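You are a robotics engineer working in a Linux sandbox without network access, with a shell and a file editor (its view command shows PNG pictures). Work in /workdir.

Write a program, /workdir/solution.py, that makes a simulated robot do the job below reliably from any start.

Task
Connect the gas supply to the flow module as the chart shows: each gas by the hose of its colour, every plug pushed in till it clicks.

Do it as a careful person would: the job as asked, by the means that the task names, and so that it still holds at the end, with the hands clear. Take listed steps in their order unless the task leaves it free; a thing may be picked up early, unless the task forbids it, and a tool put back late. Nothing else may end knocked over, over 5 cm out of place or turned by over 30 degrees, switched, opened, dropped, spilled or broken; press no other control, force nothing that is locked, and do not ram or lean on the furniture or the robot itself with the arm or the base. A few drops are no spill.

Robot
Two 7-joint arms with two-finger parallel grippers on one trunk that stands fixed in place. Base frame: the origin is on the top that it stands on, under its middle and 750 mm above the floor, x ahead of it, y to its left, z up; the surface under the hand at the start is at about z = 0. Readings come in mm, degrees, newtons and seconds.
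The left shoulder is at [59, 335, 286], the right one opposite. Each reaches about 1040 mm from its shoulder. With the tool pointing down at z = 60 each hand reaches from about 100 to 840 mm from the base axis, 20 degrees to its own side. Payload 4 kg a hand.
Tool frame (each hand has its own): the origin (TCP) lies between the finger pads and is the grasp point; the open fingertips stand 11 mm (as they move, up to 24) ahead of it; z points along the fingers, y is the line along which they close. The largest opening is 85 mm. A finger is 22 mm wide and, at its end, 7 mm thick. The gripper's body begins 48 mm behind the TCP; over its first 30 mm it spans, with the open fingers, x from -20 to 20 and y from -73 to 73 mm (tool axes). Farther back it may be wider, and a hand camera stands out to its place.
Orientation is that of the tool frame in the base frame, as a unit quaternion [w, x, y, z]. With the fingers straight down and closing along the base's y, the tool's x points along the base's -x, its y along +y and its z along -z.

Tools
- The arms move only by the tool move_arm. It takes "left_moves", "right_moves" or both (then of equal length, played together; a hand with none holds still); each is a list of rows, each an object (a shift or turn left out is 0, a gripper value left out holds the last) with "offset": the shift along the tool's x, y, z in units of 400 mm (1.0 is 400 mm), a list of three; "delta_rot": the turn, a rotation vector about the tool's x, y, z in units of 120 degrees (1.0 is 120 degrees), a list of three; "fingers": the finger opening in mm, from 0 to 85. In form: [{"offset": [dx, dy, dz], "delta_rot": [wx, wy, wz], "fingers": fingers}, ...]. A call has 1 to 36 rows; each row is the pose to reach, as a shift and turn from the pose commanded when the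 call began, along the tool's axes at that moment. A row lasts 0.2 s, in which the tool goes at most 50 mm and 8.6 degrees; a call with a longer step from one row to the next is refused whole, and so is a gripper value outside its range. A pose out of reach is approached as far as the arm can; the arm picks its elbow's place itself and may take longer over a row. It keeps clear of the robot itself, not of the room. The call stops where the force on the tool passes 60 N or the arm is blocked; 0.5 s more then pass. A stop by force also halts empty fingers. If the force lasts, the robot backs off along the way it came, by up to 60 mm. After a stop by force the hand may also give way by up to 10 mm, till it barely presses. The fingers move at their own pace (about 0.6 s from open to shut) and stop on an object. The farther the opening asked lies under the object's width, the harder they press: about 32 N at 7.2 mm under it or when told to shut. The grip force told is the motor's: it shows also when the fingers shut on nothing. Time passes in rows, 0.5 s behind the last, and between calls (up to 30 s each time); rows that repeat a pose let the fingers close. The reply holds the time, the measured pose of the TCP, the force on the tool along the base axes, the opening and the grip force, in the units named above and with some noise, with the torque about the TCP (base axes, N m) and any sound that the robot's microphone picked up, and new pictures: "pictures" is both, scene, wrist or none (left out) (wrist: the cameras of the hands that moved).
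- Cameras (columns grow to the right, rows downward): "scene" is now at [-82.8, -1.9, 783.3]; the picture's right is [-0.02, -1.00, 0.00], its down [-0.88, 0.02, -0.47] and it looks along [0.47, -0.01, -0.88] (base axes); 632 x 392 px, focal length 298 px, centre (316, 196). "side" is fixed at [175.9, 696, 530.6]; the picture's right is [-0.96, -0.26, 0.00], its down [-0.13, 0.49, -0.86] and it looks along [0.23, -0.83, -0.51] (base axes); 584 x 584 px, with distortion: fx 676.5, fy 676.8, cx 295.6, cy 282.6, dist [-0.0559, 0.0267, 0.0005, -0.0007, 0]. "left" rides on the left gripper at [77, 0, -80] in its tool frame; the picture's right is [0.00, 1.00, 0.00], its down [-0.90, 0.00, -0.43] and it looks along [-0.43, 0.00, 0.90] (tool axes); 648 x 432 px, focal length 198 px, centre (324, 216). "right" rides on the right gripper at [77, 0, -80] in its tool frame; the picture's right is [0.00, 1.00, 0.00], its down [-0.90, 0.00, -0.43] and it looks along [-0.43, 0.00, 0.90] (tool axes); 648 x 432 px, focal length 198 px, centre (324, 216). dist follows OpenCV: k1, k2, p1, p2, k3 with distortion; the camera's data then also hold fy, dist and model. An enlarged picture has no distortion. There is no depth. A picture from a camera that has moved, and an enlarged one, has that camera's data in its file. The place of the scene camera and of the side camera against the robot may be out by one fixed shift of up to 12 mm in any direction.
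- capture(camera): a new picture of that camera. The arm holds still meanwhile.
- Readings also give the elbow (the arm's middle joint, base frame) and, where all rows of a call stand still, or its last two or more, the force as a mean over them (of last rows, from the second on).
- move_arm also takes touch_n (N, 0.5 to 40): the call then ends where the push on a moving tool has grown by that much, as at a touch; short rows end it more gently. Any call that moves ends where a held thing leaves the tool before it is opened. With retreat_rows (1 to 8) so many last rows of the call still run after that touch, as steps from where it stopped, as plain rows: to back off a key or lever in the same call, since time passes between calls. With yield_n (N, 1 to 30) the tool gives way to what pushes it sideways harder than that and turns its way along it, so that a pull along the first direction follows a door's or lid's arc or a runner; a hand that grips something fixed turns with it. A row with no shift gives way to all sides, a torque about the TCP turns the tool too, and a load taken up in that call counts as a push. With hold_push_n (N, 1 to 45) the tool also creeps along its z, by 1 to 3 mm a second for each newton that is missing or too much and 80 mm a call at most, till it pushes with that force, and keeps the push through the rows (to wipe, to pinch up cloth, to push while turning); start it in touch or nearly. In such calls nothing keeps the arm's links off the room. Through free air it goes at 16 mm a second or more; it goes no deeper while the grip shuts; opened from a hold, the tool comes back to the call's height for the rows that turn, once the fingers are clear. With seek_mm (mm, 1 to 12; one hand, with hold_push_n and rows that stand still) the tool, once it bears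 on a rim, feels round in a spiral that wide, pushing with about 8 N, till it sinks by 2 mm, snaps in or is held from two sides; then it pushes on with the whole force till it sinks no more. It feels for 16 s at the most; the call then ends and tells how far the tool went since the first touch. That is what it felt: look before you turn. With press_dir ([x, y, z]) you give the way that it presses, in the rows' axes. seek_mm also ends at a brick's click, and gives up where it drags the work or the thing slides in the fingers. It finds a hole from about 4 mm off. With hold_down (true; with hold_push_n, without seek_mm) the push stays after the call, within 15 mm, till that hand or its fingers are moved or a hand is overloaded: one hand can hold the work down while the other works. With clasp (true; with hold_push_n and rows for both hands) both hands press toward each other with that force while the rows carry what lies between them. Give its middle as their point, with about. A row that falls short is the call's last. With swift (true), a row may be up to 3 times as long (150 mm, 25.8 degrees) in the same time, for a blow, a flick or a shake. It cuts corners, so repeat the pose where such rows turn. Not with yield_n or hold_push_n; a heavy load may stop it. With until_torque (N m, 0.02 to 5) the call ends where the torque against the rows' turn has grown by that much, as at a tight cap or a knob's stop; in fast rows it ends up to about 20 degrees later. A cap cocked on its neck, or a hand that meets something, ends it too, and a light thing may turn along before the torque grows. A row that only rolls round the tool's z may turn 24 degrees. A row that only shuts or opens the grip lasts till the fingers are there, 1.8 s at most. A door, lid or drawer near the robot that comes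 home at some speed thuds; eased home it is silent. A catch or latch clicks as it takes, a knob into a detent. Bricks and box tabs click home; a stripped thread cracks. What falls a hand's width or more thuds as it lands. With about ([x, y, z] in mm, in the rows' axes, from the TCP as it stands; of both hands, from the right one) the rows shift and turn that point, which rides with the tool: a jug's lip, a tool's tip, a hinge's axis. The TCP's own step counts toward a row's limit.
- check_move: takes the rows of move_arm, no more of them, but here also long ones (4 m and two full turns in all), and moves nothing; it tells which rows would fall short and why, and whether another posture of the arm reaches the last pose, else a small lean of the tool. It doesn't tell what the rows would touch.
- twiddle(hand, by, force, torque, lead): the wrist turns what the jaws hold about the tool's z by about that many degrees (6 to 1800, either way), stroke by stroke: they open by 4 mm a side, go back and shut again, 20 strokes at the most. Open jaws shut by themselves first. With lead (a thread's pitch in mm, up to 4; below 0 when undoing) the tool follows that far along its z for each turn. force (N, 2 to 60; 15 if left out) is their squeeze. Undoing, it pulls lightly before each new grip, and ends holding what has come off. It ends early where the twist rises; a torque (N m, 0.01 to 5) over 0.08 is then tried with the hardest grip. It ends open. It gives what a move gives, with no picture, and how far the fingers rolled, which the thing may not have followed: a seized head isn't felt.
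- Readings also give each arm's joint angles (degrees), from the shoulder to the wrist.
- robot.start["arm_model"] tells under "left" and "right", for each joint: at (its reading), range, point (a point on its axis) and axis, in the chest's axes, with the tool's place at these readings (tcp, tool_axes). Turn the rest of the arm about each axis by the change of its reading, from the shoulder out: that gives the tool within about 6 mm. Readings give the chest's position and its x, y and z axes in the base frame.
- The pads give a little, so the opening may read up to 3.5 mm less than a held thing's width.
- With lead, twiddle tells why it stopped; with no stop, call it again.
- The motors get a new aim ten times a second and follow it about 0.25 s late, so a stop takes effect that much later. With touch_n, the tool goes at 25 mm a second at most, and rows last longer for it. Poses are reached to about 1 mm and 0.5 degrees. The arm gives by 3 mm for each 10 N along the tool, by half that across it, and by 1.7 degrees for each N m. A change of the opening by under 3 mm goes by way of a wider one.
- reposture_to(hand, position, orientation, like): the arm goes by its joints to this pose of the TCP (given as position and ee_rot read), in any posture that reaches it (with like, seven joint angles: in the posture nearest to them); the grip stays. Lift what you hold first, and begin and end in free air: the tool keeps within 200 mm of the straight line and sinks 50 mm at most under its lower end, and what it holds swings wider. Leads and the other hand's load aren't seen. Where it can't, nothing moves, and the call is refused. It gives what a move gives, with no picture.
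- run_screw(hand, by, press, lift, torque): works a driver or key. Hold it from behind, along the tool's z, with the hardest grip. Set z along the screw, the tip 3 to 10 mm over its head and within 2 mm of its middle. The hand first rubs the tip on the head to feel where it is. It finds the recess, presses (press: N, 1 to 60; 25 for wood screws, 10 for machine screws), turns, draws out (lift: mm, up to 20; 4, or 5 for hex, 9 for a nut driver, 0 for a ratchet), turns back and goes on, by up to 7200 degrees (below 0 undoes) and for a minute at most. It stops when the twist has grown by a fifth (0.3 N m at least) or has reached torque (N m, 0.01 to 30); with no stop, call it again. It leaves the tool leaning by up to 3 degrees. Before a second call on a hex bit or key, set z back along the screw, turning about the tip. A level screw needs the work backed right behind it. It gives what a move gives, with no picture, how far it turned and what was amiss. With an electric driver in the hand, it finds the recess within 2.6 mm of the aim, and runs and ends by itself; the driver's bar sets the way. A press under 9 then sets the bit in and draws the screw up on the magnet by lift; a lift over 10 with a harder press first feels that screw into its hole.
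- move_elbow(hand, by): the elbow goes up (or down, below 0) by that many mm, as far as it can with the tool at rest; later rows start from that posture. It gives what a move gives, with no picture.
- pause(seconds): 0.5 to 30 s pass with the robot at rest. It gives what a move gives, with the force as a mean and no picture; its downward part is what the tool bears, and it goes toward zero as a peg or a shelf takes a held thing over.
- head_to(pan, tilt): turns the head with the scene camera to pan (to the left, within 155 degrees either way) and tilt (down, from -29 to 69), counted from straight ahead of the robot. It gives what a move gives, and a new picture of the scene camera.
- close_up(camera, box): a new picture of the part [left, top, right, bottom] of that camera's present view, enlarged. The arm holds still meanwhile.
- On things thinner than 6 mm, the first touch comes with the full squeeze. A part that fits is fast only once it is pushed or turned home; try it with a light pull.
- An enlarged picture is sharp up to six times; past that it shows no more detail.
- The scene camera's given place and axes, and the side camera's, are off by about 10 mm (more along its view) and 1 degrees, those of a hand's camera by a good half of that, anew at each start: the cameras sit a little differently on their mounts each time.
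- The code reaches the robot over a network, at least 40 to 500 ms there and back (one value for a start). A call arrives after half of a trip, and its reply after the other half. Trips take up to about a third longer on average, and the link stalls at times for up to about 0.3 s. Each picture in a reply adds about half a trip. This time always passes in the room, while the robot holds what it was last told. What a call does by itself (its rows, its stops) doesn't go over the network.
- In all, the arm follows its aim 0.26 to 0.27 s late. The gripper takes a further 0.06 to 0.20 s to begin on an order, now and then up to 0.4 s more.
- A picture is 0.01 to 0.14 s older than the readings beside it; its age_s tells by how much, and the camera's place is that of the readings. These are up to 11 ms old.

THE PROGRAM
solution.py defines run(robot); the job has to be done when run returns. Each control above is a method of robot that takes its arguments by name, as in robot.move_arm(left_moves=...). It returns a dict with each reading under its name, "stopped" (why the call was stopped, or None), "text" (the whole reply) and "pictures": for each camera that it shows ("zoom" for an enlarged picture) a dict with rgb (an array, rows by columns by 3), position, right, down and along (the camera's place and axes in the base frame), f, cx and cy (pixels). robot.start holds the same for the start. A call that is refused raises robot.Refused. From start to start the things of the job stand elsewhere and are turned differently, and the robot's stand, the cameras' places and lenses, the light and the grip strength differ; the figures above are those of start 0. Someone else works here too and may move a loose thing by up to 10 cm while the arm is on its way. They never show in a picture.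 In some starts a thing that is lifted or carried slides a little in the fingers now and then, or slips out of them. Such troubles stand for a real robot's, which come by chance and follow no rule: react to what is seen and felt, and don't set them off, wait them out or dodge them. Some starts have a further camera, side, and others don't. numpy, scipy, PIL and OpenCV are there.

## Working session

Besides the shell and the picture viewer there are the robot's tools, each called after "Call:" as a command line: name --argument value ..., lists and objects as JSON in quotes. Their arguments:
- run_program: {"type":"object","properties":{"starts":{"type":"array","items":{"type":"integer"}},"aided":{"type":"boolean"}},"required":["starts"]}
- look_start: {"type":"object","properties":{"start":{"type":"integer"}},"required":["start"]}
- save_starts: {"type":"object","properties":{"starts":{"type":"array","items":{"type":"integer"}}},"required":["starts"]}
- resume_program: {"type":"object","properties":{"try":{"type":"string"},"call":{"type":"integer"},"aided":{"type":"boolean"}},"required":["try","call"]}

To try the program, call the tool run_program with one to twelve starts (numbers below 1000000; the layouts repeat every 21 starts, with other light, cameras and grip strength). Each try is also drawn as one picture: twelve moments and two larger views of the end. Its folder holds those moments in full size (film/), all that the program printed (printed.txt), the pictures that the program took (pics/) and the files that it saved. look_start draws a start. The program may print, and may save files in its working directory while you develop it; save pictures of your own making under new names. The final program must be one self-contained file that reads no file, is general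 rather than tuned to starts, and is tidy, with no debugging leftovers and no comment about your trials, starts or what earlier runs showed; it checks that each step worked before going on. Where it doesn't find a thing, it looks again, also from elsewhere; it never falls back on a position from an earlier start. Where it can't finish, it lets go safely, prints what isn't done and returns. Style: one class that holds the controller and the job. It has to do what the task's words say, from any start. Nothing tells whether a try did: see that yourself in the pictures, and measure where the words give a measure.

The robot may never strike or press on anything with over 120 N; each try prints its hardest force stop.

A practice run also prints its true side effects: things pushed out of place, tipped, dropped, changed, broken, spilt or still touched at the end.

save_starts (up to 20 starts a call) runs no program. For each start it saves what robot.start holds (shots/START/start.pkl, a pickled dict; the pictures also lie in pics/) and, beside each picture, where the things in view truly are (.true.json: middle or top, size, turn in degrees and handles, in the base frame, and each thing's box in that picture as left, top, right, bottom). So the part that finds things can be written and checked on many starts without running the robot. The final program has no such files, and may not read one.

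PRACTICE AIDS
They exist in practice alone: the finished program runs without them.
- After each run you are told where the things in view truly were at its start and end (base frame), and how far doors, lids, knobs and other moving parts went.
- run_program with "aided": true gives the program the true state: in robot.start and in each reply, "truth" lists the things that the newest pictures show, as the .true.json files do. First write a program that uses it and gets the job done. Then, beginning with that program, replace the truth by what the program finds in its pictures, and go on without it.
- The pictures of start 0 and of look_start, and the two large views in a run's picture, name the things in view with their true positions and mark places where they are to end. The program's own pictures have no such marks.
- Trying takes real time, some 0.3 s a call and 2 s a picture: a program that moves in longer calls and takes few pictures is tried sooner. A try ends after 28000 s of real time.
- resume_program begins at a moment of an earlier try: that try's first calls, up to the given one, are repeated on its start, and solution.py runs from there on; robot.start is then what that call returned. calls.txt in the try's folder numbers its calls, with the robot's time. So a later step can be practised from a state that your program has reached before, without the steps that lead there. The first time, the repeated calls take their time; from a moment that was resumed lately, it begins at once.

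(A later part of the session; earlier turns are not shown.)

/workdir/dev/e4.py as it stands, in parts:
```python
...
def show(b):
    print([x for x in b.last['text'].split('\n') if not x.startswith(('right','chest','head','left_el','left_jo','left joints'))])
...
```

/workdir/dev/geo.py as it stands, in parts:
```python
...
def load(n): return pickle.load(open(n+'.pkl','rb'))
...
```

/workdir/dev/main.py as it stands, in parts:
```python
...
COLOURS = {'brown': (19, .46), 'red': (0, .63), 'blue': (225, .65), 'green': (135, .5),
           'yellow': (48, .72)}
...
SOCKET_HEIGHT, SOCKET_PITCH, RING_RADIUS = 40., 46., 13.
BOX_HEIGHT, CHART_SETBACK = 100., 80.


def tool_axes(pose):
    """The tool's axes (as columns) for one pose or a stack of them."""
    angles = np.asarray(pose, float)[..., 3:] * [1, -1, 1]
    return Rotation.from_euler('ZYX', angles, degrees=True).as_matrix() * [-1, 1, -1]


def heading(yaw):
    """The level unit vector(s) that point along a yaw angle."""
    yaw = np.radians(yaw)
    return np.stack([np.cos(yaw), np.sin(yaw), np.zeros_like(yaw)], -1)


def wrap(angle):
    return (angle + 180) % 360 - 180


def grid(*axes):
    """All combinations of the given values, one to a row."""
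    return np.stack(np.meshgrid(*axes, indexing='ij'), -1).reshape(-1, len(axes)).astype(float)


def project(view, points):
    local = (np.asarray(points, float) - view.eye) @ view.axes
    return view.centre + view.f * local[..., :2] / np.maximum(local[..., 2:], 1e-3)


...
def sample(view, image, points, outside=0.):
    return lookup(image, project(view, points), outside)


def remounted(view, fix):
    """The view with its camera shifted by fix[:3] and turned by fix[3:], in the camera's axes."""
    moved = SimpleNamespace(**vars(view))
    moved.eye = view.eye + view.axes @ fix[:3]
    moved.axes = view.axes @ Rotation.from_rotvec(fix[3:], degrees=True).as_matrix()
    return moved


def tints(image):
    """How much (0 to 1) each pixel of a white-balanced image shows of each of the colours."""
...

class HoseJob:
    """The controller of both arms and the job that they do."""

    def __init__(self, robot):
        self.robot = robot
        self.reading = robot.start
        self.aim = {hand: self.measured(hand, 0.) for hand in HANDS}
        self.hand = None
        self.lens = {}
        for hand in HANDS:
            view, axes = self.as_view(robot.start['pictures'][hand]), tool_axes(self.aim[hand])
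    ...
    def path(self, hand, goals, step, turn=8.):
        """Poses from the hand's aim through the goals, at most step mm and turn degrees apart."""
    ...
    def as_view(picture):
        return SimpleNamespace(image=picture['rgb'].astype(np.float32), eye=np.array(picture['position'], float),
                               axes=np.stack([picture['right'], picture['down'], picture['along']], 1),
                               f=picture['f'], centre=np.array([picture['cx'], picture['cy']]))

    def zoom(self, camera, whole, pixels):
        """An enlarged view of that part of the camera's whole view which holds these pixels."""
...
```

View /tmp/a.png

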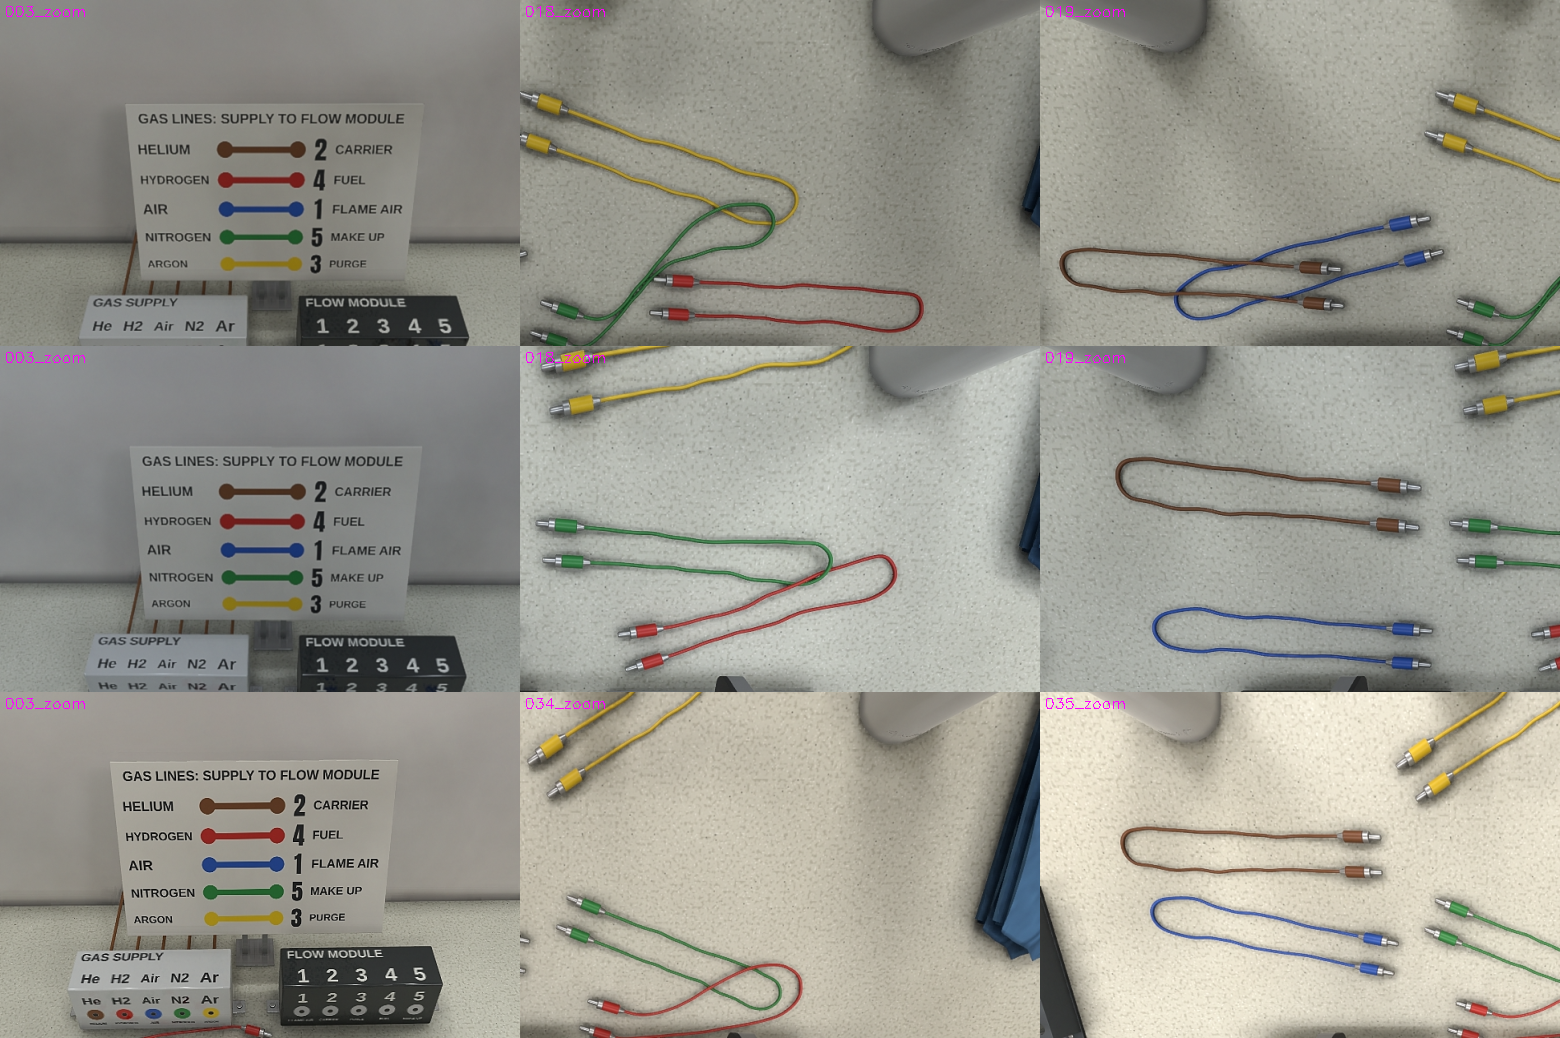

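```bash
cd /workdir && python3 - <<'EOF'
s=open('dev/main.py').read()
new='''
def chart_bars(view):
    """The pixel boxes (left, top, width, height) of the chart's coloured bars; None unless all show."""
    image = cv2.GaussianBlur(view.image, (0, 0), 1)
    bars = {}
    for colour, tint in tints(image / np.median(image, (0, 1))).items():
        solid = cv2.morphologyEx((tint > .5).astype(np.uint8), cv2.MORPH_OPEN, np.ones((3, 3)))
        blobs = [blob for blob in cv2.connectedComponentsWithStats(solid)[2][1:]
                 if 2.5 < blob[2] / blob[3] < 8 and blob[4] > .4 * blob[2] * blob[3]]
        if not blobs:
            return None
        bars[colour] = max(blobs, key=lambda blob: blob[4])[:4]
    boxes = np.array(list(bars.values()))
    stacked = max(np.ptp(boxes[:, 0]), np.ptp(boxes[:, 2])) < .4 * np.median(boxes[:, 2])
    return bars if stacked else None


def digit_beside(view, bar):
    """The dark figure right of a chart bar, as a 9 by 6 picture of its ink."""
    left, top, width, height = bar
    middle = top + height // 2
    patch = view.image[max(middle - width // 4, 0):middle + width // 4, left + width + 2:left + width * 7 // 5].mean(2)
    if patch.size < 50:
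        return None
    ink = np.clip((np.percentile(patch, 80) - patch) / (np.percentile(patch, 80) - patch.min() + 1), 0, 1)
    blobs = cv2.connectedComponentsWithStats((ink > .5).astype(np.uint8))[2][1:]
    if not len(blobs):
        return None
    x, y, w, h, _ = max(blobs, key=lambda blob: blob[3])
    return cv2.resize(ink[y:y + h, x:x + w], (6, 9), interpolation=cv2.INTER_AREA)


def chart_numbers(view):
    """The flow module's inlet number for each colour as the chart gives it; None if it can't be read."""
    bars = chart_bars(view)
    figures = [digit_beside(view, bar) for bar in (bars or {}).values()]
    if not figures or any(figure is None for figure in figures):
        return None
    shapes = [[int(ink) for ink in digit.replace(' ', '')] for digit in DIGITS]
    likeness = np.corrcoef([figure.ravel() for figure in figures], shapes)[:5, 5:]
    rows, numbers = linear_sum_assignment(-likeness)
    if likeness[rows, numbers].min() < .6:
        return None
    return {colour: int(number) + 1 for colour, number in zip(bars, numbers)}


def top_view(views, low, high, scale):
    """Views from one place merged into a map of the bench between two corners, scale mm to the pixel."""
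    eye = views[0].eye
    xs, ys = (np.arange(high[k] - scale / 2, low[k], -scale) for k in (0, 1))
    points = grid(xs, ys, [PLUG_RADIUS]).reshape(len(xs), len(ys), 3)
    image = np.full(points.shape, np.nan, np.float32)
    for view in views:
        image = np.where(np.isnan(image), sample(view, view.image, points, np.nan), image)
    white = np.nanmedian(image, (0, 1))
    image = np.nan_to_num(image / white, nan=1.)
    light = np.log(image.mean(2) + .1)
    fine = light - cv2.GaussianBlur(light, (0, 0), 3 / scale)
    top = SimpleNamespace(image=image, white=white, eye=eye, scale=scale, points=points,
                          axes=np.array([[0., -1, 0], [-1, 0, 0], [0, 0, -1]]),
                          f=(eye[2] - PLUG_RADIUS) / scale, centre=(np.array(high) - eye[:2])[::-1] / scale,
                          tint=tints(cv2.GaussianBlur(image, (0, 0), .6)),
                          glint=np.clip(cv2.GaussianBlur(np.abs(fine), (0, 0), 1.2 / scale) / .2, 0, 1))
    top.coloured = sum(top.tint.values())
    return top


def on_top(along, across, radius):
    """Points (along, across, up) on the upper side of a round part of the plug."""
    points = grid(along, across, [0])
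    points[:, 2] = np.sqrt(np.maximum(radius ** 2 - points[:, 1] ** 2, 0))
    return points


def plug_likeness(top, colour, poses):
    """How well a level plug of this colour matches the map at each pose [x, y, z, yaw]."""
    ahead, beside = heading(poses[:, 3])[:, None], heading(poses[:, 3] + 90)[:, None]

    def values(image, part):
        points = poses[:, None, :3] + part[:, :1] * ahead + part[:, 1:2] * beside + part[:, 2:] * [0, 0, 1]
        return sample(top, image, points)

    tint = top.tint[colour]
    sleeve = on_top(np.linspace(-10, 10, 7), np.linspace(-5.8, 5.8, 5), PLUG_RADIUS)
    front = np.concatenate([on_top([13.5, 17], [-4.5, 0, 4.5], PLUG_RADIUS), on_top([23, 27, 31], [0], 3.5)])
    back = np.concatenate([on_top([-14, -17], [0], 4), grid([-14.5], [-5.5, 5.5], [0])])
    own = values(tint, sleeve).mean(1)
    hidden = values(top.coloured, sleeve).mean(1) - own
    hose = values(tint, grid([-22, -25, -28], [-2.5, 0, 2.5], [0])).reshape(-1, 3, 3).max(2).mean(1)
    shine = values(top.glint, front) * (1 - values(top.coloured, front))
    return (own + .4 * hidden + .3 * hose + .4 * shine.mean(1)
            - .6 * values(tint, grid(np.linspace(-10, 10, 5), [-9.5, 9.5], [0])).mean(1)
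            - .6 * values(tint, front).mean(1) - .3 * values(tint, back).mean(1))


def fit_plug(top, colour, place):
    """The plug of this colour that best explains the map near a place, with its sleeve's middle as centre."""
    poses = grid([-5, 0, 5], [-5, 0, 5], [0], np.arange(0, 360, 15)) + [*place, 0]
    likeness = plug_likeness(top, colour, poses)
    first = poses[likeness.argmax()]
    turned = np.abs(wrap(poses[:, 3] - first[3])) > 90
    fits = []
    for pose in (first, poses[turned][likeness[turned].argmax()]):
        for shift, turn in ((2, 6), (1, 3), (.4, 1.2)):
            steps = np.arange(-2, 3)
            near = pose + grid(shift * steps, shift * steps, [0], turn * steps)
            values = plug_likeness(top, colour, near)
            pose = near[values.argmax()]
        fits.append((values.max(), pose))
    (score, pose), (other, _) = sorted(fits, key=lambda fit: -fit[0])
    return SimpleNamespace(colour=colour, centre=pose[:3], yaw=wrap(pose[3]), score=score, margin=score - other)


def find_plugs(top, colour, seated):
    """The plugs of one colour that lie on the bench, best match first; seated ones are left out."""
    mass = cv2.GaussianBlur(top.tint[colour], (0, 0), 4.5 / top.scale)
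    peaks = (mass == ndimage.maximum_filter(mass, int(12 / top.scale))) & (mass > .42)
    plugs = []
    for place in top.points[peaks][np.argsort(-mass[peaks])][:8]:
        known = [plug.centre for plug in plugs] + list(seated)
        if any(np.linalg.norm(project(top, place) - project(top, other)) * top.scale < 13 for other in known):
            continue
        plug = fit_plug(top, colour, place)
        if plug.score > .8 and all(np.linalg.norm(plug.centre - other.centre) > 12 for other in plugs):
            plugs.append(plug)
    return sorted(plugs, key=lambda plug: -plug.score)


def trace_hose(top, plug, steps=60):
    """Points [x, y, z, yaw] every 5 mm along a plug's hose, from the plug on, as far as it shows."""
    tint = cv2.GaussianBlur(top.tint[plug.colour], (0, 0), 1.2 / top.scale)
    evidence = np.maximum(tint, .4 * top.coloured)
    start = plug.centre - HOSE_START * heading(plug.yaw)
    paths, merit = np.array([[[*start, plug.yaw + 180]]]), np.zeros(1)
    bends = np.arange(-27., 28., 4.5)
    for k in range(steps):
        ends = np.repeat(paths[:, -1], len(bends), 0)
        ends[:, 3] += np.tile(bends, len(paths))
        ends[:, :3] += 5 * heading(ends[:, 3])
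        ends[:, 2] = max(HOSE_RADIUS, PLUG_RADIUS - .5 * k)
        gain = np.repeat(merit, len(bends)) + sample(top, evidence, ends[:, :3]) - np.tile(bends / 45, len(paths)) ** 2
        order = np.argsort(-gain)
        distinct = np.unique(np.round(ends[order] / [1.5, 1.5, 1, 9]), axis=0, return_index=True)[1]
        keep = order[np.sort(distinct)[:40]]
        paths, merit = np.concatenate([paths[keep // len(bends)], ends[keep, None]], 1), gain[keep]
    hose = paths[0]
    lost = np.flatnonzero(np.convolve(sample(top, evidence, hose[:, :3]), np.ones(3) / 3, 'valid') < .2)
    return hose[:max(lost[0], 1)] if len(lost) else hose


class HoseJob:'''
s=s.replace("\n\nclass HoseJob:","\n"+new)
s=s.replace("BOX_HEIGHT, CHART_SETBACK = 100., 80.\n","""BOX_HEIGHT, CHART_SETBACK = 100., 80.

# A plug, measured along its axis from the middle of its coloured sleeve.
PLUG_RADIUS, HOSE_RADIUS = 7., 2.
HOSE_START, COLLAR_END, PIN_END = 19., 19., 33.

# The figures 1 to 5 in the chart's type: nine rows of ink, from 0 to 9.
DIGITS = None
""")
open('dev/main.py','w').write(s)
EOF
cat > dev/off.py <<'EOF'
import sys,json,re,time; sys.path.insert(0,'/workdir/dev')
from main import *
import main
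np.set_printoptions(precision=1,suppress=True,linewidth=200)
def pic(path):
    j=json.load(open(path+'.json')); j['rgb']=cv2.imread(path+'.png')[:,:,::-1]
    return HoseJob.as_view(j)
BGR={'brown':(20,70,140),'red':(0,0,255),'blue':(255,60,0),'green':(0,170,0),'yellow':(0,220,255)}
EOF
cat > dev/t4.py <<'EOF'
from off import *
F={}
for s in (0,3,7,11,16,19):
    v=pic(f'/workdir/runs/007_start{s}/pics/003_zoom'); b=chart_bars(v)
    for c,n in zip(COLOURS,(2,4,1,5,3)): F.setdefault(n,[]).append(digit_beside(v,b[c]))
T=[np.mean(F[n],0) for n in range(1,6)]
D=[' '.join(''.join(str(int(min(9,x/t.max()*9.99))) for x in r) for r in t) for t in T]
print(D); main.DIGITS=D
print(np.round(np.corrcoef([t.ravel() for t in T]),2).tolist())
for s in (0,3,7,11,16,19): print(chart_numbers(pic(f'/workdir/runs/007_start{s}/pics/003_zoom')))
s=open('/workdir/dev/main.py').read()
open('/workdir/dev/main.py','w').write(s.replace("DIGITS = None","DIGITS = ("+",\n          ".join(repr(d) for d in D)+")"))
ims=[]
for s in (0,3,7,11,16,19):
    d=f'/workdir/runs/007_start{s}/'; L=open(d+'printed.txt').read().split('\n')
    a=np.array(re.findall(r'-?\d+\.\d*',L[1]),float); fix=a[:6]; face=a[6]
    import glob
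    z=sorted(glob.glob(d+'pics/*zoom.png'))
    vs=[remounted(pic(p[:-4]),fix) for p in z[6:8]]
    t=time.time(); top=top_view(vs,(40,-500),(face-2,500),1.)
    truth=[t['centre'] for c in ('scene','side') for t in json.load(open(f'/workdir/shots/{s}/pics/000_{c}.true.json'))['things'] if 'plug' in t['name']]
    im=np.clip(top.image[:,:,::-1]*150,0,255).astype(np.uint8).copy(); out=[]
    for c in COLOURS:
        for p in find_plugs(top,c,[]):
            mid=p.centre+7*heading(p.yaw); e=(np.array(truth)-mid); e=e[np.linalg.norm(e,axis=1).argmin()]
            out.append(f'{c[:3]} {p.score:.2f}/{p.margin:.2f} {e[0]:.0f},{e[1]:.0f}')
            cv2.arrowedLine(im,project(top,p.centre).astype(int),project(top,p.centre+33*heading(p.yaw)).astype(int),(255,0,255),1,tipLength=.3)
            for q in project(top,trace_hose(top,p)[:,:3]).astype(int): cv2.circle(im,q,1,(255,255,255),-1)
    print(s,round(time.time()-t,2),' | '.join(out)); ims.append(cv2.resize(im,(800,330),interpolation=cv2.INTER_AREA))
cv2.imwrite('/tmp/a.png',np.vstack([np.hstack(ims[i:i+2]) for i in (0,2,4)]))
EOF
cd dev; python3 t4.py
```

```text
Traceback (most recent call last):
  File "/workdir/dev/t4.py", line 4, in <module>
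    v=pic(f'/workdir/runs/007_start{s}/pics/003_zoom'); b=chart_bars(v)
  File "/workdir/dev/off.py", line 6, in pic
    j=json.load(open(path+'.json')); j['rgb']=cv2.imread(path+'.png')[:,:,::-1]
                ~~~~^^^^^^^^^^^^^^
FileNotFoundError: [Errno 2] No such file or directory: '/workdir/runs/007_start11/pics/003_zoom.json'
```

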